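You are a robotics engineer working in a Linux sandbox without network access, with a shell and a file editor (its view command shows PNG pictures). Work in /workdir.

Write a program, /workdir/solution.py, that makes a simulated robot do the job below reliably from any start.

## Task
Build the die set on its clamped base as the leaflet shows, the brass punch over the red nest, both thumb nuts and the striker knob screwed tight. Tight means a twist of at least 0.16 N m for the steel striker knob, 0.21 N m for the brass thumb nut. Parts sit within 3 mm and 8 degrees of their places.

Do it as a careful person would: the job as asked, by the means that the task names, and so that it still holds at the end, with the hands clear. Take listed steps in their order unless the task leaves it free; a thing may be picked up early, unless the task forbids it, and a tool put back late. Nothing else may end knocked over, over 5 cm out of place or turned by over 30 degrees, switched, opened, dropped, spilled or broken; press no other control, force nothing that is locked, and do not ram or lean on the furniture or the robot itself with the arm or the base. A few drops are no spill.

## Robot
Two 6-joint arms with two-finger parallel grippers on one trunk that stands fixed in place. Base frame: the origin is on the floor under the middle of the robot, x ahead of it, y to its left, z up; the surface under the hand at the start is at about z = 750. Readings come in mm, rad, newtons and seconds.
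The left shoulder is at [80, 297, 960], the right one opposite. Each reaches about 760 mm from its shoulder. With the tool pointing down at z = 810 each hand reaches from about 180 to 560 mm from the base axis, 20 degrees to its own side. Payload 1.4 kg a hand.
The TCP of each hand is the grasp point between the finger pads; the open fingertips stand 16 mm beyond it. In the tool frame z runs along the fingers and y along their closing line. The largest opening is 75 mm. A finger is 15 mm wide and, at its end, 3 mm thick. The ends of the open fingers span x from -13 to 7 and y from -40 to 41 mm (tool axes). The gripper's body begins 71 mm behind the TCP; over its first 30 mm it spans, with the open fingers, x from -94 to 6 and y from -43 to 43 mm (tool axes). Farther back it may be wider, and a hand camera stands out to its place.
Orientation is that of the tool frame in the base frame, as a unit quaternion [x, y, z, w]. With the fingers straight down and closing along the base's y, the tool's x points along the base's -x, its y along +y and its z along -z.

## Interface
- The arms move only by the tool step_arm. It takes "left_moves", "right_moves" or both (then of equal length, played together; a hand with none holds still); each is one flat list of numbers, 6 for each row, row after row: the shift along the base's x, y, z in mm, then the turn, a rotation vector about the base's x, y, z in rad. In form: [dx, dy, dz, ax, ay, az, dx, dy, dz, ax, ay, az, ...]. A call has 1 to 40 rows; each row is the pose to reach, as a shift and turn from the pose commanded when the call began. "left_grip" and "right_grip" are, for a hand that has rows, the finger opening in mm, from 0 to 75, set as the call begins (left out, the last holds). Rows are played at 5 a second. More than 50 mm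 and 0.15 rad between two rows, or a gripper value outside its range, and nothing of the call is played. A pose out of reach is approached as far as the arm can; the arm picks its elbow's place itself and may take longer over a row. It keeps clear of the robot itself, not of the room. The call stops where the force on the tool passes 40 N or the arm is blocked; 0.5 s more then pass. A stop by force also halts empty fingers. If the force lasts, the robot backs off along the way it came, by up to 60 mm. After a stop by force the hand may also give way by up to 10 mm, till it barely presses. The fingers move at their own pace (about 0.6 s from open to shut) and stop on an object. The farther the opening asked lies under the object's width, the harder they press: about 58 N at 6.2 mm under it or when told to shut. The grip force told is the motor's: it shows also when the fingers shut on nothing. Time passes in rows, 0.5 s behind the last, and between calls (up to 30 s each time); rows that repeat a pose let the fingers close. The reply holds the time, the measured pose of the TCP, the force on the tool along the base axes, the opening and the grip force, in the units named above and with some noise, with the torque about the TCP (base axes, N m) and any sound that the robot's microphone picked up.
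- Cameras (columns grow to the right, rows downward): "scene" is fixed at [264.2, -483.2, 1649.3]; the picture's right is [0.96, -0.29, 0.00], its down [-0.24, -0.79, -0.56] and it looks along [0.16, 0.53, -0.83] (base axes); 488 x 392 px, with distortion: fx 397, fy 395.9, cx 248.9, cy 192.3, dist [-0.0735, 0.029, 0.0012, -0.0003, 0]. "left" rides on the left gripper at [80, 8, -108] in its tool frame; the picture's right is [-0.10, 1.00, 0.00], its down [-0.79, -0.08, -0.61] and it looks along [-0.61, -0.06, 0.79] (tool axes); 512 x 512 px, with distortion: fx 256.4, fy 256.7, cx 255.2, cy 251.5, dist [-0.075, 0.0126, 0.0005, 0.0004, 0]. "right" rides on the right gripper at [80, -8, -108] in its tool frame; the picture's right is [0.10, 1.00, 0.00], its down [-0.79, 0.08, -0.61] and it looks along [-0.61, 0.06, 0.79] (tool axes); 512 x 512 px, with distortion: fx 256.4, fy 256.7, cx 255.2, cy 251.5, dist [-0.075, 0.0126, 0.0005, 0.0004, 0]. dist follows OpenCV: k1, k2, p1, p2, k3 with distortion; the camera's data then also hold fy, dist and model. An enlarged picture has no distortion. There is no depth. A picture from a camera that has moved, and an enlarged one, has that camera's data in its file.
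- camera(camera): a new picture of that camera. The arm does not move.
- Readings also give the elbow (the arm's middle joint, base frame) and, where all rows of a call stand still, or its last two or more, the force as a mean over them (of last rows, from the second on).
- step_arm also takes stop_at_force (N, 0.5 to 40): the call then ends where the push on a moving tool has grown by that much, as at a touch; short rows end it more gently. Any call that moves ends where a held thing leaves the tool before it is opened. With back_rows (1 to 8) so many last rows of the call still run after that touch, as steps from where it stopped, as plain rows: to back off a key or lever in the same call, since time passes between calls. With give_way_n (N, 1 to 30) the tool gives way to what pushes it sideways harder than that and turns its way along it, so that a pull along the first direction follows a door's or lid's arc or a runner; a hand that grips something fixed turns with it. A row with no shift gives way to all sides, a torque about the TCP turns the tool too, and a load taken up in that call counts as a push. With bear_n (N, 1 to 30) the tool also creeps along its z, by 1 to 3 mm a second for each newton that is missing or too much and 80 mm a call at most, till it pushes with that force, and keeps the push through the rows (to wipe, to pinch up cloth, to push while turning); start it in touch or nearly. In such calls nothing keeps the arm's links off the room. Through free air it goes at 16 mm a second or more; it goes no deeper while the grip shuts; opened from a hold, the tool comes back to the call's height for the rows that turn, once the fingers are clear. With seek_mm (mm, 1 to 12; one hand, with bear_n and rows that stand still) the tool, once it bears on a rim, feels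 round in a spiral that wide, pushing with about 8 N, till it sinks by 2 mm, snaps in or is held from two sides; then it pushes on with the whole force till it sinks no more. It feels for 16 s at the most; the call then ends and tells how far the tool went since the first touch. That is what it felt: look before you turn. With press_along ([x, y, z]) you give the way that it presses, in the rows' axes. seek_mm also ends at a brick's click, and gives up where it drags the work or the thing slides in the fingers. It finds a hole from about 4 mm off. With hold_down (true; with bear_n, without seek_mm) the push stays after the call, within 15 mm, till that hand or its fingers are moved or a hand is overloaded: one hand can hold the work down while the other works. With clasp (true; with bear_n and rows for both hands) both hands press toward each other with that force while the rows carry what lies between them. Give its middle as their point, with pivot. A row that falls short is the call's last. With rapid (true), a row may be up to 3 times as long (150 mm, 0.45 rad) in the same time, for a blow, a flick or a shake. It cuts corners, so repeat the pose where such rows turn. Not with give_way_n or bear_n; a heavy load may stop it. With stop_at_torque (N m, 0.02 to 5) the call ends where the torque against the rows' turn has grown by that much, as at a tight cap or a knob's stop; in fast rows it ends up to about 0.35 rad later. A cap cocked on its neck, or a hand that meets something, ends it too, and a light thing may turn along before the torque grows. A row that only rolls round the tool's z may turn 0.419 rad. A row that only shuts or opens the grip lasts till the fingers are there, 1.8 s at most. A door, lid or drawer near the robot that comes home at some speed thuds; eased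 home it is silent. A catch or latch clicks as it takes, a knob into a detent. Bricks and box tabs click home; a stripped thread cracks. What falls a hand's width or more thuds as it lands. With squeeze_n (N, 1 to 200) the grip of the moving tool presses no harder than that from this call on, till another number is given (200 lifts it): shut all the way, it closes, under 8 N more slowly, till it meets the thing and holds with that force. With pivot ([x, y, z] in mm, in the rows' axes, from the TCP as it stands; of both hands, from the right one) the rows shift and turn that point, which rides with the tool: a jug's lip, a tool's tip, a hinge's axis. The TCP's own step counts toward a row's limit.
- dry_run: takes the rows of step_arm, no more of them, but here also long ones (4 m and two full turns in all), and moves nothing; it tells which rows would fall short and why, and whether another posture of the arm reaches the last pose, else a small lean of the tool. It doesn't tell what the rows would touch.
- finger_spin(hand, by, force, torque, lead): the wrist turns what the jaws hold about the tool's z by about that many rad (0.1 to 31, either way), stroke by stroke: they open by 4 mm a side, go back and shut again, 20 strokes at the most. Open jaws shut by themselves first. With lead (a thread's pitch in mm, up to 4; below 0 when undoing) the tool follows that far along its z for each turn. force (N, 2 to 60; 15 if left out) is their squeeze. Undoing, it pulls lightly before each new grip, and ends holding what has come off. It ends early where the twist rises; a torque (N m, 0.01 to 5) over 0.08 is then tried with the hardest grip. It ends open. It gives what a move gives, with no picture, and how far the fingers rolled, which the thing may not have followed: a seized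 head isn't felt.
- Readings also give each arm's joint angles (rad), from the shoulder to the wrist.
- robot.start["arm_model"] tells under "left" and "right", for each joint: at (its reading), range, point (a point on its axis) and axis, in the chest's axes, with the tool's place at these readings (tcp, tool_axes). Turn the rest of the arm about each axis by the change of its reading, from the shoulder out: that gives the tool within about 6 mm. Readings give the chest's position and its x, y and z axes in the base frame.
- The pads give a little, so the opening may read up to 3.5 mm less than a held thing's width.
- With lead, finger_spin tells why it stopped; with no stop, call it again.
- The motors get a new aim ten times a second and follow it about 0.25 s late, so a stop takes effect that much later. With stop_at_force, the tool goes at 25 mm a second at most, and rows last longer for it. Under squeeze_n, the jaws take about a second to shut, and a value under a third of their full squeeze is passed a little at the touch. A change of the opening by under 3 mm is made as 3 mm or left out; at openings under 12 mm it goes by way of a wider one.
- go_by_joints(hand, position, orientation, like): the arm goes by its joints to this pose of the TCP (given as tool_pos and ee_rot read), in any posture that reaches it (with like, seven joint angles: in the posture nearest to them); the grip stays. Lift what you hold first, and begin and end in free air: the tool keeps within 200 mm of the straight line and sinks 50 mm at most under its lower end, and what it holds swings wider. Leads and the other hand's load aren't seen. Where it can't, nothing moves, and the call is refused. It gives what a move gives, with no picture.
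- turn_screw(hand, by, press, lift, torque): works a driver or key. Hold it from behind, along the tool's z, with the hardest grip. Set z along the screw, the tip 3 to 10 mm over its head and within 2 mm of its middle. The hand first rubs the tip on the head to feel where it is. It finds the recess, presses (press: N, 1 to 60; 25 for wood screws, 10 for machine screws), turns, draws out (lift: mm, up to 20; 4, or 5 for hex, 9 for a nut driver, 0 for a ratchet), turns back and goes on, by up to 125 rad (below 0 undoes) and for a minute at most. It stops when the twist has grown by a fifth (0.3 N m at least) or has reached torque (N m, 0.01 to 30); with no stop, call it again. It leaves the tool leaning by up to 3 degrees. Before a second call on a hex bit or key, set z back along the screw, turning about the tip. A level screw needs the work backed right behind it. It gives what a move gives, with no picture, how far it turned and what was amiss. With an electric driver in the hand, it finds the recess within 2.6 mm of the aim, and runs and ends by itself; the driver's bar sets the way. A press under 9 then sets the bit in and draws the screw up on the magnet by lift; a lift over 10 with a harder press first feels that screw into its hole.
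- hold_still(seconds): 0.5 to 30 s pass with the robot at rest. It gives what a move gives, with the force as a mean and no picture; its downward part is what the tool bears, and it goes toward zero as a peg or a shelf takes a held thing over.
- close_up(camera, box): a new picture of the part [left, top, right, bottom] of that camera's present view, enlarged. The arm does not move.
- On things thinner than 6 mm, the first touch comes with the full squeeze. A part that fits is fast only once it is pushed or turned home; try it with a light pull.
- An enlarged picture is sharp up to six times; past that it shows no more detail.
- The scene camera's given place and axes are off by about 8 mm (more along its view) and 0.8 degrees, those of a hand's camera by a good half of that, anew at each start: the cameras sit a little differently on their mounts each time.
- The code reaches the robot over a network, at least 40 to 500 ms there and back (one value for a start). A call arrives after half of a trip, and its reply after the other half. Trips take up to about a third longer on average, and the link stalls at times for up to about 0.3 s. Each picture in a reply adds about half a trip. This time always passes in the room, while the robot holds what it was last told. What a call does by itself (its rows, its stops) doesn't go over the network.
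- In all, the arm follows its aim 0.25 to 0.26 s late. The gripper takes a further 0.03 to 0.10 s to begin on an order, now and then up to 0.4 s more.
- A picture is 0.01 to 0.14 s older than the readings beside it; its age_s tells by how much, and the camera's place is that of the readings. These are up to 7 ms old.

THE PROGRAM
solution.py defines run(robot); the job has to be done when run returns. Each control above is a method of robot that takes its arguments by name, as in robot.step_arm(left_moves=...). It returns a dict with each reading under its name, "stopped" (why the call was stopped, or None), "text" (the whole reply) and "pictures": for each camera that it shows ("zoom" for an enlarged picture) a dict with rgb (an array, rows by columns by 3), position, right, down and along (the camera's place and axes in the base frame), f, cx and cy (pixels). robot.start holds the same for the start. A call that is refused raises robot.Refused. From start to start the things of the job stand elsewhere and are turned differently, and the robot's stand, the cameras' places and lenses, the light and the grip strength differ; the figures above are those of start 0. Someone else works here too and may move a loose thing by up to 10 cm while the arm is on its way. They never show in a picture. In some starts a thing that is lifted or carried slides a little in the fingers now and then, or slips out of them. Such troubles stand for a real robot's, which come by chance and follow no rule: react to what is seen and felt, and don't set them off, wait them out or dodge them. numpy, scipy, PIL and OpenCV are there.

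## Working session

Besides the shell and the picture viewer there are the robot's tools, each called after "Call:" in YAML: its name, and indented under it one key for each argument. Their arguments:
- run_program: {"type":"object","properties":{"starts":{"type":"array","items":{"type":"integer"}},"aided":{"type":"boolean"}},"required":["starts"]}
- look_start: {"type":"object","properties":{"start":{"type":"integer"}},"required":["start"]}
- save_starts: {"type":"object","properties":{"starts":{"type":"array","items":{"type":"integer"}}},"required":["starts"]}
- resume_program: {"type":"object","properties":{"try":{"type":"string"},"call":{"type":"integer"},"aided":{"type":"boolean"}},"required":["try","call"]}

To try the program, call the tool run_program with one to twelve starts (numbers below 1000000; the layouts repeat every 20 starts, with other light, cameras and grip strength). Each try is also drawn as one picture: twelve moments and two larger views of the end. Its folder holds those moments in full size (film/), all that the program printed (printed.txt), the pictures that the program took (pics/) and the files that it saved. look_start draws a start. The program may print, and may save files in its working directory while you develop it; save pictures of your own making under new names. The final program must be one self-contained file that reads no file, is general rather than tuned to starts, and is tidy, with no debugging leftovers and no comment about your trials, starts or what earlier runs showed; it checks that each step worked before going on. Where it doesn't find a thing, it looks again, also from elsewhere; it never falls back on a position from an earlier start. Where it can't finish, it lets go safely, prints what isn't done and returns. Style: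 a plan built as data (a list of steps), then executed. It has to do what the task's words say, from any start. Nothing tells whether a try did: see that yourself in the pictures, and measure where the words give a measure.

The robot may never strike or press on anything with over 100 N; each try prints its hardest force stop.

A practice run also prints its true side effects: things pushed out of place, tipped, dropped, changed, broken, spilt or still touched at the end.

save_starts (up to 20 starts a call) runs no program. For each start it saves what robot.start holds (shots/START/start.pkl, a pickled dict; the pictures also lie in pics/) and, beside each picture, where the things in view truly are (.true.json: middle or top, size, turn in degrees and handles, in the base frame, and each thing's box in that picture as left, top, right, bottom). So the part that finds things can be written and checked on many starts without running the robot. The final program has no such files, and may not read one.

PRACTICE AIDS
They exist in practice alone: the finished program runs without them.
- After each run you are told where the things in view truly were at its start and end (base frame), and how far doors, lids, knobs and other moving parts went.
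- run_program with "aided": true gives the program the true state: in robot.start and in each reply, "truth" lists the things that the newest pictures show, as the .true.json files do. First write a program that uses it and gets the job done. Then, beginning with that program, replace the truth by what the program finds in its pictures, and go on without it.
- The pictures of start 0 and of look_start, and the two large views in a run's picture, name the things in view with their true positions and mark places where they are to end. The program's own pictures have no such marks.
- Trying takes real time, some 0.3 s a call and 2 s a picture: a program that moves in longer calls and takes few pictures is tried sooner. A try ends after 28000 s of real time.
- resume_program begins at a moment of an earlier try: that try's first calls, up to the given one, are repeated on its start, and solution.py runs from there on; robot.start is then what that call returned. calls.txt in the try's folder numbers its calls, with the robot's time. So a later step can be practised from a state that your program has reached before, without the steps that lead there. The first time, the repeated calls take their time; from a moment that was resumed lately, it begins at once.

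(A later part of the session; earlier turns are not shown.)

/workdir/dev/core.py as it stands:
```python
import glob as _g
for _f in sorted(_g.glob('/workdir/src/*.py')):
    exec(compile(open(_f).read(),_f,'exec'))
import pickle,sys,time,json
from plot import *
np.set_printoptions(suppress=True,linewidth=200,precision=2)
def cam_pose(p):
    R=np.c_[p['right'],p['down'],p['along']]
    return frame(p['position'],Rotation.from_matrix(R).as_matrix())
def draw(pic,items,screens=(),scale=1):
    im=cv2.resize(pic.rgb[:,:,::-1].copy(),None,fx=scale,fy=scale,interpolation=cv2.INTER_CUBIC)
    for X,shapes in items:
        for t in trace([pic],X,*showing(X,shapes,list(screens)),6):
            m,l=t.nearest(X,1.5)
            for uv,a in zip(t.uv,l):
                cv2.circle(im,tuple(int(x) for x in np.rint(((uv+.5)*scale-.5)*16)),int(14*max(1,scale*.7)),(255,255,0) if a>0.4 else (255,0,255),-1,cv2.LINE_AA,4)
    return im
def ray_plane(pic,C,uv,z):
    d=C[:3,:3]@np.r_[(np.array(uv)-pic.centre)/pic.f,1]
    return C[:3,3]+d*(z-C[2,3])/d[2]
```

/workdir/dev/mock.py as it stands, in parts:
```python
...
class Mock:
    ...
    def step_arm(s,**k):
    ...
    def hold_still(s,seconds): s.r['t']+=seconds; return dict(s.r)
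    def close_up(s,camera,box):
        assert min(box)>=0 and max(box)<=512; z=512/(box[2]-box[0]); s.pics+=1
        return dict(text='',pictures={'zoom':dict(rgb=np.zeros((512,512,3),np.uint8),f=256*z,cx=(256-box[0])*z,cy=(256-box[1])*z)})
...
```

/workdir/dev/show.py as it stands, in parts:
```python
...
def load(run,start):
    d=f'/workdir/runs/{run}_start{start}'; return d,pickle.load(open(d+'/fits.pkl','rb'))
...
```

```bash
cd /workdir; cat src/h_job.py
```

```text
# ---------------------------------------------------------------- finding things

SWEEP = [(450, 230), (470, 20), (610, 60), (450, -230), (470, -20), (610, -60),
         (600, -250), (340, -150), (450, -400), (600, 250), (340, 150), (450, 400)]
TWINS = [("red nest", "blue nest"), ("brass punch", "black punch")]  # alike in shape; the first has the warmer colour


class Job:
    """The arms and what is known about the work."""

    def __init__(self, robot):
        self.arms = [Arm(robot, "left"), Arm(robot, "right")]
        self.scene = Scene(self.arms, make_things())
        self.red_side = 0  # the sign of x, in the base's frame, of the pocket by the red dot
        self.last_seen = {}

    def use(self, arm):
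        """Get the other arm out of the way."""
        park(self.arms[arm is self.arms[0]])
        return arm

    def lose(self, thing, place):
        self.last_seen[thing] = place[:2].copy()
        self.scene.forget(thing)

    def holding(self, part):
        return next((arm for arm in self.arms if arm.held is part), None)


def find(job, things):
    """Look for things where they were last seen, from several sides, and then all over the table."""
    views = [(job.last_seen[t], aside) for t in things if t in job.last_seen for aside in (0, -45, 45)]
    for (x, y), aside in views + [(place, 0) for place in SWEEP]:
        missing = [thing for thing in things if thing.pose is None]
        if not missing:
            return
        arm = job.use(job.arms[int(y < 0)])
        if face(arm, np.array([x, y, TABLE]), aside):
            view = arm.view()
            for thing in missing:
                picture = job.scene.spot(arm, thing, view, (x, y))
                if picture is not None:
                    read_colours(job, arm, thing, picture)
    if any(thing.pose is None for thing in things):
        raise Trouble("can't find the " + " or the ".join(thing.name for thing in things if thing.pose is None))


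def read_colours(job, arm, holder, picture):
    """Tell the dots apart, and the parts that differ only in colour."""
    scene = job.scene
    if holder.dots:
        job.red_side = np.sign(max(holder.dots, key=lambda dot: warmth(arm, picture, apply(holder.pose, dot)))[0, 0])
    for warm, cold in ((scene[a], scene[b]) for a, b in TWINS):
        if warm.on is holder and cold.on is holder:
            if warmth(arm, picture, apply(warm.pose, warm.core())) < warmth(arm, picture, apply(cold.pose, cold.core())):
                for part, pose in ((warm, cold.pose), (cold, warm.pose)):
                    scene.put(part, pose, (1, 1, 0.4), (0.3, 0.3, 0), holder)


def find_all(job):
    for arm in job.arms:
        park(arm)
    find(job, [thing for thing in job.scene.things.values() if not thing.width])


def calibrate(job):
    """Each arm looks at the clamped base from three sides, which tells how its joints truly stand."""
    base = job.scene["base"]
    for arm in reversed(job.arms):
        job.use(arm)
        seen = [face(arm, apply(base.pose, UP * 50), aside, 265) and job.scene.look(arm, base) for aside in (-50, 0, 50)]
        if sum(seen) < 2:
            job.lose(base, base.pose[:3, 3])
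            find(job, [base])
            raise Trouble(f"the {arm.side} camera doesn't show the base where it was seen")


# ---------------------------------------------------------------- picking

SQUEEZE = 45.0


def headings_of(part):
    return np.arange(-180, 180, 10) if part.is_round else np.array([0, 180])


def plan_grip(job, part, goal, lift):
    """The arm and the grip that suit both the place where a part stands and the one where it goes."""
    options = []
    for arm, tilt, bank in itertools.product(job.arms, range(15, 56, 5), [0] if part.is_round else (0, 8, -8, 16, -16)):
        grips = np.array([grip_pose(part, heading, tilt, bank) for heading in headings_of(part)])
        here = ease(arm, job.scene, part.pose @ grips, 45, part.width + 14, [part])
        if np.isfinite(here.max()):
            there = ease(arm, job.scene, goal @ grips, lift, part.width + 6, [part])
            options.append((here.max() + there.max() - 0.04 * abs(tilt - 22) - 0.4 * abs(bank), arm, grips[here.argmax()]))
    score, arm, grip = max(options, key=lambda option: option[0], default=(-np.inf, None, None))
    if score < -10:
        raise Trouble(f"no hand can take the {part.name} to its place")
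    return arm, grip


def make_sure(job, arm, part, with_holder):
    """Look at a part before taking it: someone may have moved it, or its holder."""
    scene, holder = job.scene, part.on
    if with_holder and holder is not None and not holder.dots:
        scene.loosen(holder, (3, 3, 0), (0, 0, 1.5))
        if not scene.look(arm, holder):
            job.lose(holder, holder.pose[:3, 3])
            raise Trouble(f"the {holder.name} isn't where it was")
    if not scene.look(arm, part):
        if not with_holder:
            make_sure(job, arm, part, True)
            return
        job.lose(part, part.pose[:3, 3])
        part.on = None
        raise Trouble(f"the {part.name} isn't where it was")


def pick(job, arm, part, grip):
    scene = job.scene
    go_over(arm, raised(arm, part.pose @ grip, max(HOVER, part.pose[2, 3] + part.height + 12)), opening=part.width + 14)
    make_sure(job, arm, part, True)
    arm.slide(shifted(part.pose @ grip, UP * (part.height - part.hold + 4)))
    make_sure(job, arm, part, False)
    arm.slide(part.pose @ grip, 25, free=False)
    if arm.stopped or arm.tool()[2, 3] > (part.pose @ grip)[2, 3] + 4:
        raise Trouble(f"the fingers met something on the way to the {part.name}")
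    arm.set_fingers(0, squeeze_n=SQUEEZE)
    if abs(arm.width - part.width) > 5:
        raise Trouble(f"the fingers didn't close on the {part.name}")
    arm.held, arm.grip = part, inv(arm.tool()) @ part.pose
    arm.grip[1, 3] = (inv(grip))[1, 3]
    part.pose = part.on = None
    arm.slide(shifted(arm.tool(), UP * 36), 25, free=False)
    see_held(scene, arm, [scene.picture(arm, part)])


# ---------------------------------------------------------------- placing

Seat = namedtuple("Seat", "onto x z gates")  # `gates` are the heights over the seat at which a part has to enter


def seat_pose(job, seat):
    return frame((seat.x * job.red_side, 0, seat.z))


class Way:
    """The straight way down to a seat for the part in a hand."""

    def __init__(self, scene, arm, onto, seat):
        self.scene, self.arm, self.onto, self.seat = scene, arm, onto, seat

    def goal(self, up, aside=(0, 0)):
        return self.onto.pose @ frame((*aside, up)) @ self.seat @ inv(self.arm.grip)

    def miss(self):
        return (inv(self.onto.pose) @ self.arm.tool() @ self.arm.grip)[:3, 3] - self.seat[:3, 3]

    def look(self, up):
        """Measure the part in the hand and what it goes onto, from one viewpoint."""
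        scene, arm, part = self.scene, self.arm, self.arm.held
        if part.is_round:
            entry = apply(self.onto.pose @ self.seat, UP * max(0, up - 12))
            pictures = [scene.picture(arm, self.onto), scene.picture(arm, part, entry)]
        else:
            pictures = [scene.picture(arm, self.onto, apply(arm.tool() @ arm.grip, part.corners))]
        see_held(scene, arm, pictures)
        if not scene.sight(arm, self.onto, pictures):
            scene.shake(arm)
            if not scene.sight(arm, self.onto, pictures):
                raise Trouble(f"the {self.onto.name} doesn't show where it should be")

    def down(self, up, aside=(0, 0)):
        """Lower the part; False if something holds it up."""
        done = self.arm.slide(self.goal(up, aside), 25, free=False)
        lag, push = self.miss()[2] - up, self.arm.force[2] + self.arm.weight()
        return done and lag < 3.5 and (lag < 1.5 or push < 9)

    def enter(self, gate, depths):
        """Aim, and feel whether the part goes in; if not, lift it and aim again, a little to one side."""
        for attempt in range(12):
            aside = min(0.2 * attempt, 1.6) * np.array([np.cos(2.4 * attempt), np.sin(2.4 * attempt)])
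            self.arm.slide(self.goal(gate + 3.5), 30, free=False)
            self.look(gate)
            if all(self.down(gate - depth, aside) for depth in depths):
                return
        raise Trouble(f"the {self.arm.held.name} doesn't go in")


def approach(job, arm, seat):
    """Bring the part over its seat, turned so that the hand has the most room."""
    scene, part, onto = job.scene, arm.held, job.scene[seat.onto]
    turns = np.array([seat_pose(job, seat) @ flat(0, 0, 0, yaw) for yaw in headings_of(part)])
    scores = ease(arm, scene, onto.pose @ turns @ inv(arm.grip), seat.gates[0] + 16, part.width + 6, [part])
    if scores.max() < -8:
        raise Trouble(f"the {part.name} can't be put in place as it lies in the fingers")
    way = Way(scene, arm, onto, turns[scores.argmax()])
    go_over(arm, way.goal(seat.gates[0] + 14, (0, 0 if part.is_round else -45)))
    way.look(seat.gates[0])
    if not part.is_round:
        arm.slide(way.goal(seat.gates[0] + 8), 50)
    return way


def release(way, up):
    """Let go of the part, which is about `up` over its seat, and rise."""
    scene, arm, part = way.scene, way.arm, way.arm.held
    arm.held = None
    pose = way.onto.pose @ frame(way.seat[:3, 3] + UP * up)
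    scene.put(part, pose, (0.5, 0.5, 2), (1, 1, 0 if part.is_round else 0.5), way.onto)
    arm.set_fingers(part.width + 8)
    arm.slide(shifted(arm.tool(), UP * 30), 30, free=False)


def measure(job, arm, part, seat):
    """How far a part is seen to stand from its seat, or None if it doesn't show there."""
    scene, onto = job.scene, job.scene[seat.onto]
    for aside in (None, 0, -50, 50):
        if aside is None or face(arm, part.pose[:3, 3], aside, 220):
            if scene.look(arm, onto) and scene.look(arm, part):
                return (inv(onto.pose) @ part.pose)[:3, 3] - seat_pose(job, seat)[:3, 3]
    return None


def fetch(job, part, seat):
    """The arm that holds a part, after finding and picking it if need be."""
    arm = job.holding(part)
    if arm is None:
        if part.pose is None:
            find(job, [part.on or part])
        arm, grip = plan_grip(job, part, job.scene[seat.onto].pose @ seat_pose(job, seat), seat.gates[0] + 16)
        pick(job, job.use(arm), part, grip)
    return arm


def put_in(job, name, seat):
    part = job.scene[name]
    arm = fetch(job, part, seat)
    way = approach(job, arm, seat)
    for gate in seat.gates:
        way.enter(gate, (1, 4, 8) if gate > 10 else (1, 4))
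    for up in (2.5, -1, -3):
        if not way.down(up):
            break
    way.look(0)
    if way.miss()[2] > 3:
        raise Trouble(f"the {name} sticks above its place")
    release(way, 0)
    miss = measure(job, arm, part, seat)
    if miss is None:
        job.lose(part, part.pose[:3, 3])
        part.on = None
    if miss is None or norm(miss) > 2.8:
        raise Trouble(f"the {name} isn't in its place")


# ---------------------------------------------------------------- screwing

PITCH, LONGEST_STROKE = 1.25, 170


def free_span(arm, scene, part, pose, lift):
    """The widest range of turns about the part's axis, in degrees, that leaves a tool pose reachable and clear."""
    angles = np.arange(-270, 271, 10)
    poses = np.array([about(part.pose[:3, 3], UP * np.radians(a)) @ pose for a in angles])
    postures = arm.postures(poses)
    good = np.minimum(arm.chain.room(postures), arm.room([shifted(T, UP * lift) for T in poses])) > 0.09
    good[1:] &= np.nan_to_num(np.abs(np.diff(postures, axis=0)).max(1)) < 0.5
    good[good] = scene.clearance(poses[good], part.width + 10, [part]) > 3
    runs = [list(run) for ok, run in itertools.groupby(range(len(angles)), good.__getitem__) if ok]
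    run = max(runs, key=len, default=[len(angles) // 2])
    middle, half = angles[run].mean(), min(np.ptp(angles[run]), LONGEST_STROKE) / 2
    return middle - half, middle + half


def swing_round(arm, axis, pose, start, end, rate, sink=0.0, **options):
    """Turn a tool pose about an upright axis at `rate` degrees a second, sinking by some mm a turn."""
    angles = np.linspace(start, end, max(2, int(np.ceil(abs(end - start) * 5 / rate))) + 1)[1:]
    poses = [shifted(about(axis, UP * np.radians(a)) @ pose, UP * sink * (a - start) / 360) for a in angles]
    return arm.follow(arm.postures(poses), free=False, **options)


def start_thread(job, name, seat):
    """Set a threaded part onto its thread."""
    part = job.scene[name]
    arm = fetch(job, part, seat)
    way = approach(job, arm, seat)
    gate = seat.gates[0]
    way.enter(gate, (1, 4, 6) if gate > 10 else (1, 3))
    for up in np.arange(gate - 7 if gate > 10 else gate - 5, -3, -2):
        if not way.down(up):
            break
    way.look(gate)
    release(way, way.miss()[2])
    miss = measure(job, arm, part, seat)
    if miss is None or norm(miss[:2]) > 2 or lean_of(part.pose) > 5:
        raise Trouble(f"the {name} doesn't stand on its thread")


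def tighten(job, name, seat, torque):
    """Turn a part down stroke by stroke till it takes well over `torque` twice running."""
    scene, part, onto = job.scene, job.scene[name], job.scene[seat.onto]

    def axis():
        return apply(onto.pose, seat_pose(job, seat)[:3, 3])

    def height():
        return part.pose[2, 3] - axis()[2]

    def hold(tilt, up=0.0):
        return frame(axis() + UP * (height() + up)) @ grip_pose(part, 0, tilt)

    options = [(free_span(arm, scene, part, hold(tilt), 4), tilt, arm) for arm in job.arms for tilt in range(15, 41, 5)]
    (low, high), tilt, arm = max(options, key=lambda o: o[0][1] - o[0][0] - 1.5 * abs(o[1] - 20))
    at, opening, firm = (low + high) / 2, part.width + 10, 0

    def turned(up=0.0):
        return about(axis(), UP * np.radians(at)) @ hold(tilt, up)

    go_over(job.use(arm), turned(part.height + 3), opening=opening)
    if measure(job, arm, part, seat) is None:
        raise Trouble(f"the {name} doesn't show on its thread")
    arm.slide(turned(part.height + 3))
    arm.slide(turned(), 25, free=False)
    for _ in range(40):
        swing_round(arm, axis(), hold(tilt), at, high - 15 * firm, 40, opening=opening)
        at, picture = high - 15 * firm, scene.picture(arm, scene["base"])
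        scene.loosen(part, (0, 0, 0.7), 0)
        scene.sight(arm, scene["base"], [picture])
        scene.look(arm, part)
        arm.slide(turned(), 25, free=False)
        arm.set_fingers(0, squeeze_n=200 if firm else 30)
        if abs(arm.width - part.width) > 5:
            raise Trouble(f"the fingers didn't close on the {name}")
        rate, limit = (10, 1.7 * torque) if firm else (30 if height() < 3 else 40, torque)
        pose = hold(tilt, 0 if firm else -1)
        through = swing_round(arm, axis(), pose, at, low, rate, PITCH, stop_at_torque=limit)
        at += np.degrees(turn_of(arm.tool()[:3, :3] @ turned()[:3, :3].T)[2])
        arm.set_fingers(opening)
        firm = 0 if through or height() > 2.5 else firm + 1
        if firm == 3:
            break
    swing_round(arm, axis(), hold(tilt), at, (low + high) / 2, 40, opening=opening + 4)
    arm.slide(shifted(arm.tool(), UP * 25), 30, free=False)
    if firm < 3:
        raise Trouble(f"the {name} doesn't come tight")
```

```bash
cd /workdir; cat dev/dbg.py dev/lg.sh dev/bundle.py dev/show.py; cat dev/mock.py
```

```text
"""development hooks: log every fit and move, keep the pictures, keep the state after each step"""
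import core,pickle,os,cv2,numpy as np,sys,traceback
from core import *
LOGF=None; FITS=[]; NOW=[0]; TRUTH={}; REP=[]; JOB=[None]; BASECALL=[0]; PICS=[True]; SEEN={}
def log(*a):
    global LOGF
    if LOGF is None: LOGF=open('log.txt','w')
    print('%4d %6.1f'%(BASECALL[0]+len(REP),NOW[0]),*[np.round(x,1).tolist() if isinstance(x,np.ndarray) else round(x,2) if isinstance(x,float) else x for x in a],file=LOGF,flush=True)
def true(name):
    key={'knob':'knob','silver plate':'silver','green plate':'green back'}.get(name,name.replace('first ','').replace('second ',''))
    return [(t['centre'],t['yaw'],t['tilt']) for t in TRUTH.get('now',[]) if key in t['name']]
class Spy:
    def __init__(s,r): s._r=r; s.start=r.start; s.Refused=r.Refused; s._note(r.start)
    def _note(s,rep):
        NOW[0]=rep.get('t',NOW[0])
        if rep.get('truth'):
            TRUTH['now']=rep['truth']; held=[a.held.name.split()[-1] for a in JOB[0].arms if a.held] if JOB[0] else []
            for t in rep['truth']:
                L=SEEN.setdefault(t['name'],[]); c=np.array(t['centre'])
                if any(h in t['name'] for h in held) or any(k in t['name'] for k in ('weight','collar')): continue
                if not any(norm(c-x)<3.5 for x in L):
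                    if len(L)>=(2 if any(k in t['name'] for k in ('nut','bush','spring')) else 1): log('   TRUTH',t['name'],t['centre'],t['yaw'],t['tilt'])
                    L.append(c)
    def __getattr__(s,n):
        f=getattr(s._r,n)
        def g(**k):
            rep=f(**k)
            REP.append((n,k,{a:b for a,b in rep.items() if a!='pictures'})); s._note(rep)
            extra=[l for l in rep['text'].split('\n') if l and not l.startswith(('t:','left','right','chest','stopped'))]
            if n!='close_up' and (rep.get('stopped') or extra): log('   !!',n,(rep.get('stopped') or '')[:70],extra)
            return rep
        return g
_fit=core.fit
def fit_spy(pictures,X,shapes,doubt,screens=()):
    f=_fit(pictures,X,shapes,doubt,screens)
    L=sys._getframe(1).f_locals; th=L.get('thing') or L.get('part'); name=th.name if th else 'fingers'
    d=inv(X)@f.pose; k=len(FITS); arm=L.get('arm'); by=sys._getframe(1).f_code.co_name
    log('   fit#%d'%k,arm.side[0],'held' if by=='see_held' else '',name,'share',float(f.share),'n',int(f.count),'moved',d[:3,3],np.degrees(turn_of(d[:3,:3])),'r',[p.key[0] for p in pictures])
    FITS.append(dict(name=name,X0=X,X=f.pose,doubt0=doubt,doubt=f.doubt,share=f.share,count=f.count,call=len(REP),side=arm.side,q=arm.q.copy(),offsets=arm.offsets.copy(),mount=arm.mount.copy(),width=arm.width,held=arm.held.name if arm.held else None,grip=arm.grip,pics=[p.key for p in pictures],by=by,
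        poses={t.name:(t.pose,t.on and t.on.name) for t in JOB[0].scene.standing()},camera=arm.camera(),white=arm.white))
    return f
core.fit=fit_spy
_P=core.Picture.__init__; NP=[0]
def pinit(s,data,white=1.0):
    _P(s,data,white); k=NP[0]; NP[0]+=1; s.key=(k,s.f,*s.centre)
    if PICS[0]: os.makedirs('raw',exist_ok=True); cv2.imwrite('raw/%03d.jpg'%k,data['rgb'][:,:,::-1],[cv2.IMWRITE_JPEG_QUALITY,97,cv2.IMWRITE_JPEG_SAMPLING_FACTOR,0x111111])
core.Picture.__init__=pinit
def wrap_fn(owner,name,after):
    f=getattr(owner,name)
    def g(*a,**k):
        r=f(*a,**k); after(r,*a,**k); return r
    setattr(owner,name,g)
def attitude(R):
    x=-R[:3,0]+R[:3,2]; return 'head',int(np.degrees(np.arctan2(x[1],x[0]))),'tilt',int(np.degrees(np.arccos(-R[2,2]))),'bank',int(np.degrees(np.arcsin(R[2,1])))
wrap_fn(core.Way,'down',lambda r,w,up,aside=(0,0): log('  down',float(up),np.array(aside),r,'miss',w.miss(),'F',w.arm.force))
wrap_fn(core.Way,'look',lambda r,w,up: log('  look miss',w.miss(),'lean',float(lean_of(inv(w.onto.pose)@w.arm.tool()@w.arm.grip)),'w',w.arm.width))
wrap_fn(core,'plan_grip',lambda r,job,part,*a: log(' grip',part.name,r[0].side,*attitude(part.pose@r[1])))
wrap_fn(core,'pick',lambda r,job,arm,part,G: log(' picked',arm.width,'off',(arm.grip@G)[:3,3],np.degrees(turn_of((arm.grip@G)[:3,:3]))))
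wrap_fn(core,'approach',lambda w,*a: log(' approach',*attitude(w.arm.tool())))
wrap_fn(core,'measure',lambda r,job,arm,part,seat: log(' measured',part.name,r,true(part.name)))
wrap_fn(core,'swing_round',lambda r,arm,axis,pose,a,b,rate,*x,**k: 'stop_at_torque' in k and log('  stroke',arm.side[0],int(a),int(b),rate,r,*attitude(arm.tool()),'M',float(arm.moment[2]),'F',arm.force,'w',arm.width,'h',float(sys._getframe(2).f_locals['height']()) if 'height' in sys._getframe(2).f_locals else '',true(sys._getframe(2).f_locals['part'].name)))
core.print=lambda *a: log('PRINT',*a)
KEEP=('offsets','band','way','command','unsure','mount','grip','q','width','force','moment','white','knows_mount','stopped')
def keep(job,i):
    S=job.scene
    st=dict(arms={a.side:dict({k:getattr(a,k) for k in KEEP},held=a.held.name if a.held else None,chain=a.chain.__dict__) for a in S.arms},
            poses={t.name:(t.pose,t.on and t.on.name,t.seat) for t in S.things.values()},spread=S.spread,calls=BASECALL[0]+len(REP),red=job.red_side)
    os.makedirs('st',exist_ok=True); pickle.dump(st,open('st/%02d.pkl'%i,'wb'))
def restore(job,fn):
    st=pickle.load(open(fn,'rb')); S=job.scene; T=S.things
    for a in S.arms:
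        d=dict(st['arms'][a.side]); h=d.pop('held'); a.chain.__dict__.update(d.pop('chain')); a.__dict__.update(d); a.held=T.get(h)
    for n,(p,on,seat) in st['poses'].items(): T[n].pose=p; T[n].on=T.get(on); T[n].seat=seat
    S.last_view={a:(a.q,a.held.mass if a.held else 0) for a in S.arms}
    S.spread=st['spread']; BASECALL[0]=st['calls']; job.red_side=st['red']
def run(robot,resume=None,last=99):
    """resume: (run folder, index of the step to begin with)"""
    if resume: robot.start={**pickle.load(open('/workdir/shots/%d/start.pkl'%(int(resume[0].split('start')[1])%20),'rb')),**robot.start}
    robot=Spy(robot); _init,_carry,plan=core.Job.__init__,core.carry_out,core.PLAN
    def init(job,r):
        _init(job,r); JOB[0]=job
        if resume: restore(job,'/workdir/runs/%s/st/%02d.pkl'%resume)
    def carry(job,step):
        i=[s.words for s in plan].index(step.words); keep(job,i); log('STEP',i,step.words,'cpu',int(time.process_time())); return _carry(job,step)
    core.Job.__init__,core.carry_out,core.PLAN=init,carry,plan[resume[1] if resume else 0:last+1]
    try: core.run(robot)
    except Exception: log('CRASH',traceback.format_exc()); raise
    finally:
        core.Job.__init__,core.carry_out,core.PLAN=_init,_carry,plan
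        pickle.dump(FITS,open('fits.pkl','wb')); pickle.dump(REP,open('rep.pkl','wb'))
#!/bin/bash
# lg.sh run start from to [grep args]
d=$(ls -d /workdir/runs/$1_start$2 | tail -1); a=$3; b=$4; shift 4
awk -v a=$a -v b=$b '$1>=a && $1<=b {$2="";print}' $d/log.txt | sed 's/, /,/g; s/  */ /g; s/\.0\b//g' | { if [ $# -gt 0 ]; then grep "$@"; else cat; fi; } | cut -c1-${W:-170}
from core import *
def all_traces(pics,X,shapes,screens,reach):
    eye=inv(X)[:3,3]; P,al,sh=edges_of(shapes,eye); Q=apply(X,P)
    endwise=np.abs((al*(P-eye)).sum(1))>0.97*norm(P-eye,axis=1)
    free=sh&~hidden(Q,[(X,shapes,-0.25)]+screens)&~endwise
    out=[]
    for p in sorted(pics,key=lambda p:-p.f):
        use=free&p.shows(Q)
        if use.sum()>3:
            out.append((Traces(p,X,P[use],al[use],reach),use)); free=free&~use
    return out
def bundle(make,par,free,views,slacks=(10,8,6,4,3,3,2,2,1.5,1.5,1.5),verbose=True):
    """views: list of dict(pics,X,screens)"""
    for slack in slacks:
        shapes=make(par); n=len(free); N=n+6*len(views); H=np.eye(N)*1e-3; g=np.zeros(N); tot=0;cnt=0
        H[:n,:n]+=np.eye(n)*0.3
        alt=[make({**par,k:par[k]+0.01}) for k in free]
        for vi,v in enumerate(views):
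            X=v['X']; eye=inv(X)[:3,3]; P0=edges_of(shapes,eye)[0]
            dP=[]
            for a in alt:
                P1=edges_of(a,eye)[0]; dP.append((P1-P0)/0.01 if len(P1)==len(P0) else 0*P0)
            for t,use in all_traces(v['pics'],X,shapes,v.get('screens',[]),int(3*slack+3)):
                miss,l=t.nearest(X,slack); Jp=t.rates(X)
                J=np.zeros((len(miss),N)); J[:,n+6*vi:n+6*vi+6]=Jp
                for k in range(n): J[:,k]=((dP[k][use]@X[:3,:3].T)*Jp[:,:3]).sum(1)
                w=l/t.noise**2; H+=J.T@(J*w[:,None]); g+=J.T@(w*miss); tot+=l.sum();cnt+=len(l)
        for vi,v in enumerate(views):
            if 'up' in v:
                k=slice(n+6*vi+3,n+6*vi+6); u=v['X'][:3,2]; W=(np.eye(3)-np.outer(u,u))/np.radians(.3)**2; H[k,k]+=W; g[k]+=W@swing(u,v['up'])
        d=np.linalg.solve(H,g)
        for k,name in enumerate(free): par[name]+=d[k]
        for vi,v in enumerate(views): v['X']=moved(v['X'],d[n+6*vi:n+6*vi+6])
    sd=np.sqrt(np.diag(np.linalg.inv(H)))
    if verbose: print('share %.2f'%(tot/cnt),', '.join('%s %.2f(%.2f)'%(k,par[k],s) for k,s in zip(free,sd)))
    return par
def tool_pose(state,h):
    return frame(state[h+'_tool_pos'],Rotation.from_quat(state[h+'_ee_rot']).as_matrix())
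def grip_screen(w):
    out=[]
    for s in (1,-1):
        y=lambda d:s*(w/2+d)
        out.append(Obstacle([(-2,y(0),16),(5,y(0),16),(-2,y(2.5),16),(5,y(2.5),16),(7,y(6),-2),(-15,y(6),-2),(13,y(0),-55),(-58,y(0),-55),(13,y(33),-55),(-58,y(33),-55)]))
    out.append(Obstacle(box_corners((-94,12),(-75,75),(-200,-55))))
    return out
def groups(S,tags):
    G={}
    for i,s in enumerate(S):
        if s['tag'] in tags: G.setdefault((s['hand'],s['state']['t']),[]).append(s)
    V=[]
    for (h,t),ss in G.items():
        C=cam_pose(ss[0]['pic']); T=tool_pose(ss[0]['state'],h)
        V.append(dict(pics=[Picture(s['pic']) for s in ss],C=C,T=T,hand=h,q=np.array(ss[0]['state'][h+'_joint angles']),state=ss[0]['state'],
                      screens=[(inv(C)@T,grip_screen(ss[0]['state'][h+'_width']),5)]))
    return V
"""show.py run start size items: N = overlay of fit N (N_i: its picture i; N! = before the fit), rN = raw picture"""
from core import *
def load(run,start):
    d=f'/workdir/runs/{run}_start{start}'; return d,pickle.load(open(d+'/fits.pkl','rb'))
def pic_of(d,key,white=1.0): return Picture(dict(rgb=cv2.imread(f'{d}/raw/{key[0]:03d}.jpg')[:,:,::-1],f=key[1],cx=key[2],cy=key[3]),white)
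class A: pass
def rebuild(F):
    arm=A(); arm.q=F['q']; arm.mount=F['mount']; arm.width=F['width']; arm.grip=F['grip']; arm.camera=lambda: F['camera']
    S=Scene([arm],make_things())
    for t in S.things.values(): t.on=None
    for n,(p,on) in F['poses'].items(): S[n].pose=p; S[n].on=S.things.get(on)
    arm.held=S.things.get(F['held'])
    if F['name']=='fingers': return finger_outline(arm.width),[]
    th=S[F['name']]
    return (th.shapes if F['by']=='see_held' else S.laden(th)),S.screens(arm,th)
if __name__=='__main__':
    d,FS=load(sys.argv[1],sys.argv[2]); size=int(sys.argv[3]); ims=[]
    for k in sys.argv[4:]:
        if k[0]=='r': ims.append(cv2.imread(f'{d}/raw/{int(k[1:]):03d}.jpg')); continue
        before=k.endswith('!'); k=k.rstrip('!').split('_'); F=FS[int(k[0])]; shapes,screens=rebuild(F)
        for key in (F['pics'] if len(k)==1 else [F['pics'][int(k[1])]]): ims.append(draw(pic_of(d,key),[(F['X0'] if before else F['X'],shapes)],screens))
    montage([i[::-1,::-1].copy() for i in ims],'/workdir/tmp/m.png',min(len(ims),1600//size),size)
"""smoke test: ideal arms, blind fits"""
import sys,os,importlib,json,glob
os.makedirs('/workdir/tmp/mock',exist_ok=True); os.chdir('/workdir/tmp/mock'); sys.path.insert(0,'/workdir/dev')
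import core
from core import *
core.fit=lambda pictures,X,shapes,doubt,screens=(): Fit(X,doubt@np.eye(6)*.5,.7,99)
class Mock:
    class Refused(Exception): pass
    def __init__(s,n):
        s.start=pickle.load(open(f'/workdir/shots/{n}/start.pkl','rb')); tr={}
        for f in glob.glob(f'/workdir/shots/{n}/pics/*.true.json'):
            for t in json.load(open(f))['things']: tr[t['name'],tuple(t['centre'])]=t
        s.start['truth']=list(tr.values()); s.r={k:v for k,v in s.start.items() if k!='pictures'}; s.r['text']=''
        s.a={h:Arm(s,h) for h in ('left','right')}; s.T={h:a.tool() for h,a in s.a.items()}; s.pics=0; s.calls=0
    def step_arm(s,**k):
        s.calls+=1
        for h in s.a:
            if h+'_moves' not in k: continue
            rows=np.array(k[h+'_moves']).reshape(-1,6); assert len(rows)<=40 and np.isfinite(rows).all(); T0=prev=s.T[h]
            for r in rows:
                T=frame(T0[:3,3]+r[:3],turn(r[3:])@T0[:3,:3]); d,a=gap(T,prev); m=3 if k.get('rapid') else 1; assert d<=50*m and a<=8.59*m,(d,a); prev=T
            s.T[h]=T; q=s.a[h].chain.inverse(T)[0]; s.r['t']+=len(rows)*.2+.7
            s.r.update({h+'_tool_pos':T[:3,3].tolist(),h+'_ee_rot':Rotation.from_matrix(T[:3,:3]).as_quat().tolist(),h+'_joint angles':np.insert(q,2,0).tolist()})
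            if h+'_grip' in k: s.r[h+'_width']=k[h+'_grip'] if k[h+'_grip']>0 else W[0]
        s.r['stopped']='torque' if 'stop_at_torque' in k else None
        return dict(s.r)
    def hold_still(s,seconds): s.r['t']+=seconds; return dict(s.r)
    def close_up(s,camera,box):
        assert min(box)>=0 and max(box)<=512; z=512/(box[2]-box[0]); s.pics+=1
        return dict(text='',pictures={'zoom':dict(rgb=np.zeros((512,512,3),np.uint8),f=256*z,cx=(256-box[0])*z,cy=(256-box[1])*z)})
import dbg
dbg.PICS[0]=False; core.GIVE=core.GIVE*0
W=[0]; CUR=[None]
def matches(picture,camera,patches,middle,reach,floor,yaws):
    thing=sys._getframe(1).f_locals['thing']; tr={t['name']:t for t in CUR[0].start['truth']}; n=CUR[0].n
    T=lambda k: flat(*tr[k]['centre'][:2],750,tr[k]['yaw'])
    if thing.name=='base': P=flat(483,-89 if n==15 else 11,750,-90)
    else:
        k,part={'peg board':('red nest','red nest'),'punch block':('brass punch','brass punch'),'plate rest':('silver punch plate','silver plate')}[thing.name]
        P=T(k)@inv(frame(dbg.JOB[0].scene[part].seat[:3,3]*(1,1,0)))
    if norm(P[:2,3]-middle)<150: yield 1,P
core.colour_matches=matches
core.warmth=lambda arm,picture,points: points[0,1] if points[0,0]<470 else -points[0,1]
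core.read_colours=lambda job,*a: setattr(job,'red_side',-1)
for name in ('pick','tighten'):
    def hook(f):
        def g(job,a,b,*r): W[0]=(b if f.__name__!='tighten' else job.scene[a]).width; return f(job,a,b,*r)
        return g
    old=getattr(core,name); new=hook(old); setattr(core,name,new)
    core.PLAN=[s._replace(skill=new) if s.skill is old else s for s in core.PLAN]
if __name__=='__main__':
    for n in sys.argv[1:]:
        dbg.LOGF=open(f'log{n}.txt','w'); dbg.REP.clear(); dbg.FITS.clear()
        r=CUR[0]=Mock(int(n)); r.n=int(n); t=time.time(); dbg.run(r); print(n,'sim s',int(r.r['t']),'calls',r.calls,'pics',r.pics,'cpu',int(time.time()-t),[l[18:100] for l in open(f'log{n}.txt') if 'PRINT' in l][:3])
```

View /workdir/start0/pics/000_scene.png

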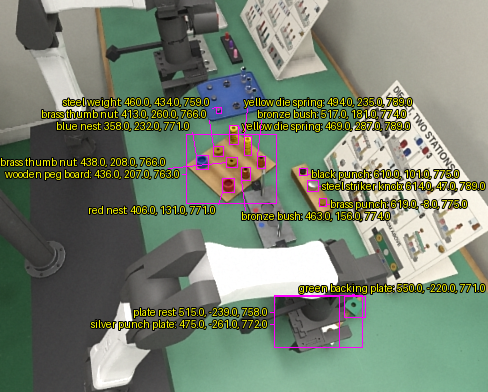

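```bash
cd /workdir; cat dev/core.py | head -60; cat > solution.py <<'E'
import pickle, numpy as np, cv2
def run(robot):
    R=pickle.load(open('/workdir/runs/018_start55/rep.pkl','rb')); k=R[323][1]; f=open('log.txt','w'); ims=[]
    rows=np.array(k['right_moves']).reshape(-1,6); print(np.round(rows,2),file=f)
    ez=lambda n: np.r_[(1-np.cos(np.linspace(0,np.pi,n+1)[1:]))/2,1]
    for n in (4,6,8,12,20,4):
        r=robot.step_arm(right_moves=np.outer(ez(n),rows[-1]).ravel().tolist()); print(n,r['t'],r['right_joint angles'],file=f); L=[]
        for i in range(4):
            z=robot.close_up(camera='right',box=[0,0,330,330])['pictures']['zoom']; L.append(cv2.cvtColor(z['rgb'],cv2.COLOR_RGB2GRAY).astype(np.float32))
        r=robot.hold_still(seconds=.5); print(r['t'],r['right_joint angles'],[np.round(cv2.phaseCorrelate(a[:220],L[-1][:220])[0],1).tolist() for a in L[:-1]],file=f)
        r=robot.step_arm(right_moves=np.outer(ez(n),-rows[-1]).ravel().tolist()); L=[]
        for i in range(3):
            z=robot.close_up(camera='right',box=[0,0,330,330])['pictures']['zoom']; L.append(cv2.cvtColor(z['rgb'],cv2.COLOR_RGB2GRAY).astype(np.float32))
        print('  up',r['right_joint angles'],[np.round(cv2.phaseCorrelate(a[:220],L[-1][:220])[0],1).tolist() for a in L[:-1]],file=f)
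E
```

```text
import glob as _g
for _f in sorted(_g.glob('/workdir/src/*.py')):
    exec(compile(open(_f).read(),_f,'exec'))
import pickle,sys,time,json
from plot import *
np.set_printoptions(suppress=True,linewidth=200,precision=2)
def cam_pose(p):
    R=np.c_[p['right'],p['down'],p['along']]
    return frame(p['position'],Rotation.from_matrix(R).as_matrix())
def draw(pic,items,screens=(),scale=1):
    im=cv2.resize(pic.rgb[:,:,::-1].copy(),None,fx=scale,fy=scale,interpolation=cv2.INTER_CUBIC)
    for X,shapes in items:
        for t in trace([pic],X,*showing(X,shapes,list(screens)),6):
            m,l=t.nearest(X,1.5)
            for uv,a in zip(t.uv,l):
                cv2.circle(im,tuple(int(x) for x in np.rint(((uv+.5)*scale-.5)*16)),int(14*max(1,scale*.7)),(255,255,0) if a>0.4 else (255,0,255),-1,cv2.LINE_AA,4)
    return im
def ray_plane(pic,C,uv,z):
    d=C[:3,:3]@np.r_[(np.array(uv)-pic.centre)/pic.f,1]
    return C[:3,3]+d*(z-C[2,3])/d[2]
```

Call:
resume_program:
  try: "018_start55"
  call: 323
  aided: true

```text
start 55: the program ran to its end; ended at 498 s after 60 calls; force stops 0; side effects: none; picture: runs/020_start55/film.png
truly, at the start (base frame, mm): silver punch plate middle [433.0, -302.0, 772.0], turned -105.0 degrees; green backing plate middle [515.0, -325.0, 771.0], turned -105.0 degrees; red nest middle [406.0, 114.0, 771.0], turned -89.0 degrees; yellow die spring middle [529.0, 229.0, 789.0], turned -89.0 degrees; bronze bush middle [529.0, 113.0, 774.0], turned -89.0 degrees; brass punch middle [651.0, -199.0, 775.0], turned -77.0 degrees; blue nest middle [405.0, 226.0, 771.0], turned -89.0 degrees; yellow die spring middle [530.0, 171.0, 789.0], turned -89.0 degrees; bronze bush middle [469.0, 112.0, 774.0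], turned -89.0 degrees; black punch middle [626.0, -92.0, 775.0], turned -77.0 degrees; steel striker knob middle [638.0, -145.0, 789.0], turned -77.0 degrees; brass thumb nut middle [467.0, 228.0, 766.0], turned -89.0 degrees; brass thumb nut middle [468.0, 170.0, 766.0], turned -89.0 degrees; wooden peg board middle [466.0, 170.0, 763.0], turned -89.0 degrees; steel weight middle [460.0, 334.0, 759.0], turned -90.0 degrees; plate rest middle [477.0, -314.0, 758.0], turned -105.0 degrees
truly, at the end (base frame, mm): silver punch plate middle [484.0, -91.0, 842.0], turned -90.0 degrees; green backing plate middle [515.0, -325.0, 771.0], turned -105.0 degrees; red nest middle [484.0, -67.0, 772.0], turned 10.0 degrees; yellow die spring middle [484.0, -26.0, 798.0], turned -40.0 degrees; bronze bush middle [484.0, -154.0, 843.0], turned -39.0 degrees; brass punch middle [484.0, -67.0, 839.0], turned -89.0 degrees; blue nest middle [484.0, -114.0, 772.0], turned -70.0 degrees; yellow die spring middle [484.0, -155.0, 798.0], turned -70.0 degrees; bronze bush middle [484.0, -26.0, 843.0], turned -40.0 degrees; black punch middle [626.0, -92.0, 775.0], turned -77.0 degrees; steel striker knob middle [638.0, -145.0, 789.0], turned -77.0 degrees; brass thumb nut middle [467.0, 228.0, 766.0], turned -89.0 degrees; brass thumb nut middle [468.0, 170.0, 766.0], turned -89.0 degrees; punch block middle [638.0, -146.0, 767.0], turned -77.0 degrees; leaflet middle [796.0, -109.0, 883.0], turned -90.0 degrees; steel weight middle [460.0, 334.0, 759.0], turned -90.0 degrees
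```

```bash
cd /workdir; cat runs/020_start55/log.txt
```

```text
[[ 3.040e+00  1.090e+00 -3.060e+00  1.000e-02 -2.000e-02 -0.000e+00]
 [ 3.450e+00  1.060e+00 -2.772e+01  1.000e-02 -2.000e-02 -0.000e+00]
 [ 3.800e+00  1.020e+00 -5.241e+01  1.000e-02 -2.000e-02  0.000e+00]
 [ 3.960e+00 -1.850e+00 -6.858e+01 -1.000e-02 -2.000e-02 -1.000e-02]
 [ 3.960e+00 -1.850e+00 -6.858e+01 -1.000e-02 -2.000e-02 -1.000e-02]]
4 451.0 [0.267, 1.094, 0.0, 0.812, 0.693, 1.175, -0.576]
453.1 [0.267, 1.094, 0.0, 0.806, 0.686, 1.175, -0.576] [[0.5, -13.6], [-0.4, -66.1], [-0.1, -18.8]]
  up [0.269, 1.154, 0.0, 0.426, 1.011, 1.175, -0.576] [[-0.4, 4.6], [-1.6, 0.2]]
6 457.6 [0.269, 1.093, 0.0, 0.808, 0.693, 1.176, -0.576]
459.6 [0.269, 1.094, 0.0, 0.803, 0.691, 1.178, -0.576] [[0.0, 0.3], [0.0, 0.4], [-0.0, 0.5]]
  up [0.267, 1.157, 0.0, 0.415, 1.016, 1.175, -0.578] [[0.5, 0.7], [-4.5, 23.4]]
8 464.9 [0.267, 1.094, 0.0, 0.805, 0.689, 1.178, -0.579]
466.9 [0.267, 1.096, 0.0, 0.803, 0.689, 1.178, -0.579] [[-0.6, 2.5], [0.1, 0.4], [0.0, 0.5]]
  up [0.269, 1.166, 0.0, 0.398, 1.03, 1.175, -0.579] [[-6.1, 16.1], [-5.1, 25.5]]
12 473.3 [0.267, 1.1, 0.0, 0.791, 0.702, 1.176, -0.579]
475.5 [0.267, 1.101, 0.0, 0.791, 0.702, 1.176, -0.579] [[0.1, 0.3], [0.1, 0.4], [0.1, 0.5]]
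  up [0.269, 1.155, 0.0, 0.428, 1.012, 1.175, -0.581] [[-0.0, 0.5], [-0.0, 0.5]]
20 484.3 [0.267, 1.096, 0.0, 0.798, 0.698, 1.176, -0.579]
486.4 [0.267, 1.096, 0.0, 0.798, 0.698, 1.176, -0.579] [[0.1, 0.4], [0.1, 0.4], [0.0, 0.4]]
  up [0.269, 1.15, 0.0, 0.442, 1.002, 1.176, -0.581] [[-0.0, 0.7], [0.0, 0.4]]
4 493.6 [0.269, 1.089, 0.0, 0.824, 0.688, 1.18, -0.579]
495.6 [0.269, 1.091, 0.0, 0.813, 0.684, 1.18, -0.579] [[0.1, 0.2], [1.1, -2.9], [0.0, 0.4]]
  up [0.269, 1.176, 0.0, 0.389, 1.049, 1.176, -0.581] [[-0.7, -0.1], [-2.2, 5.5]]
```

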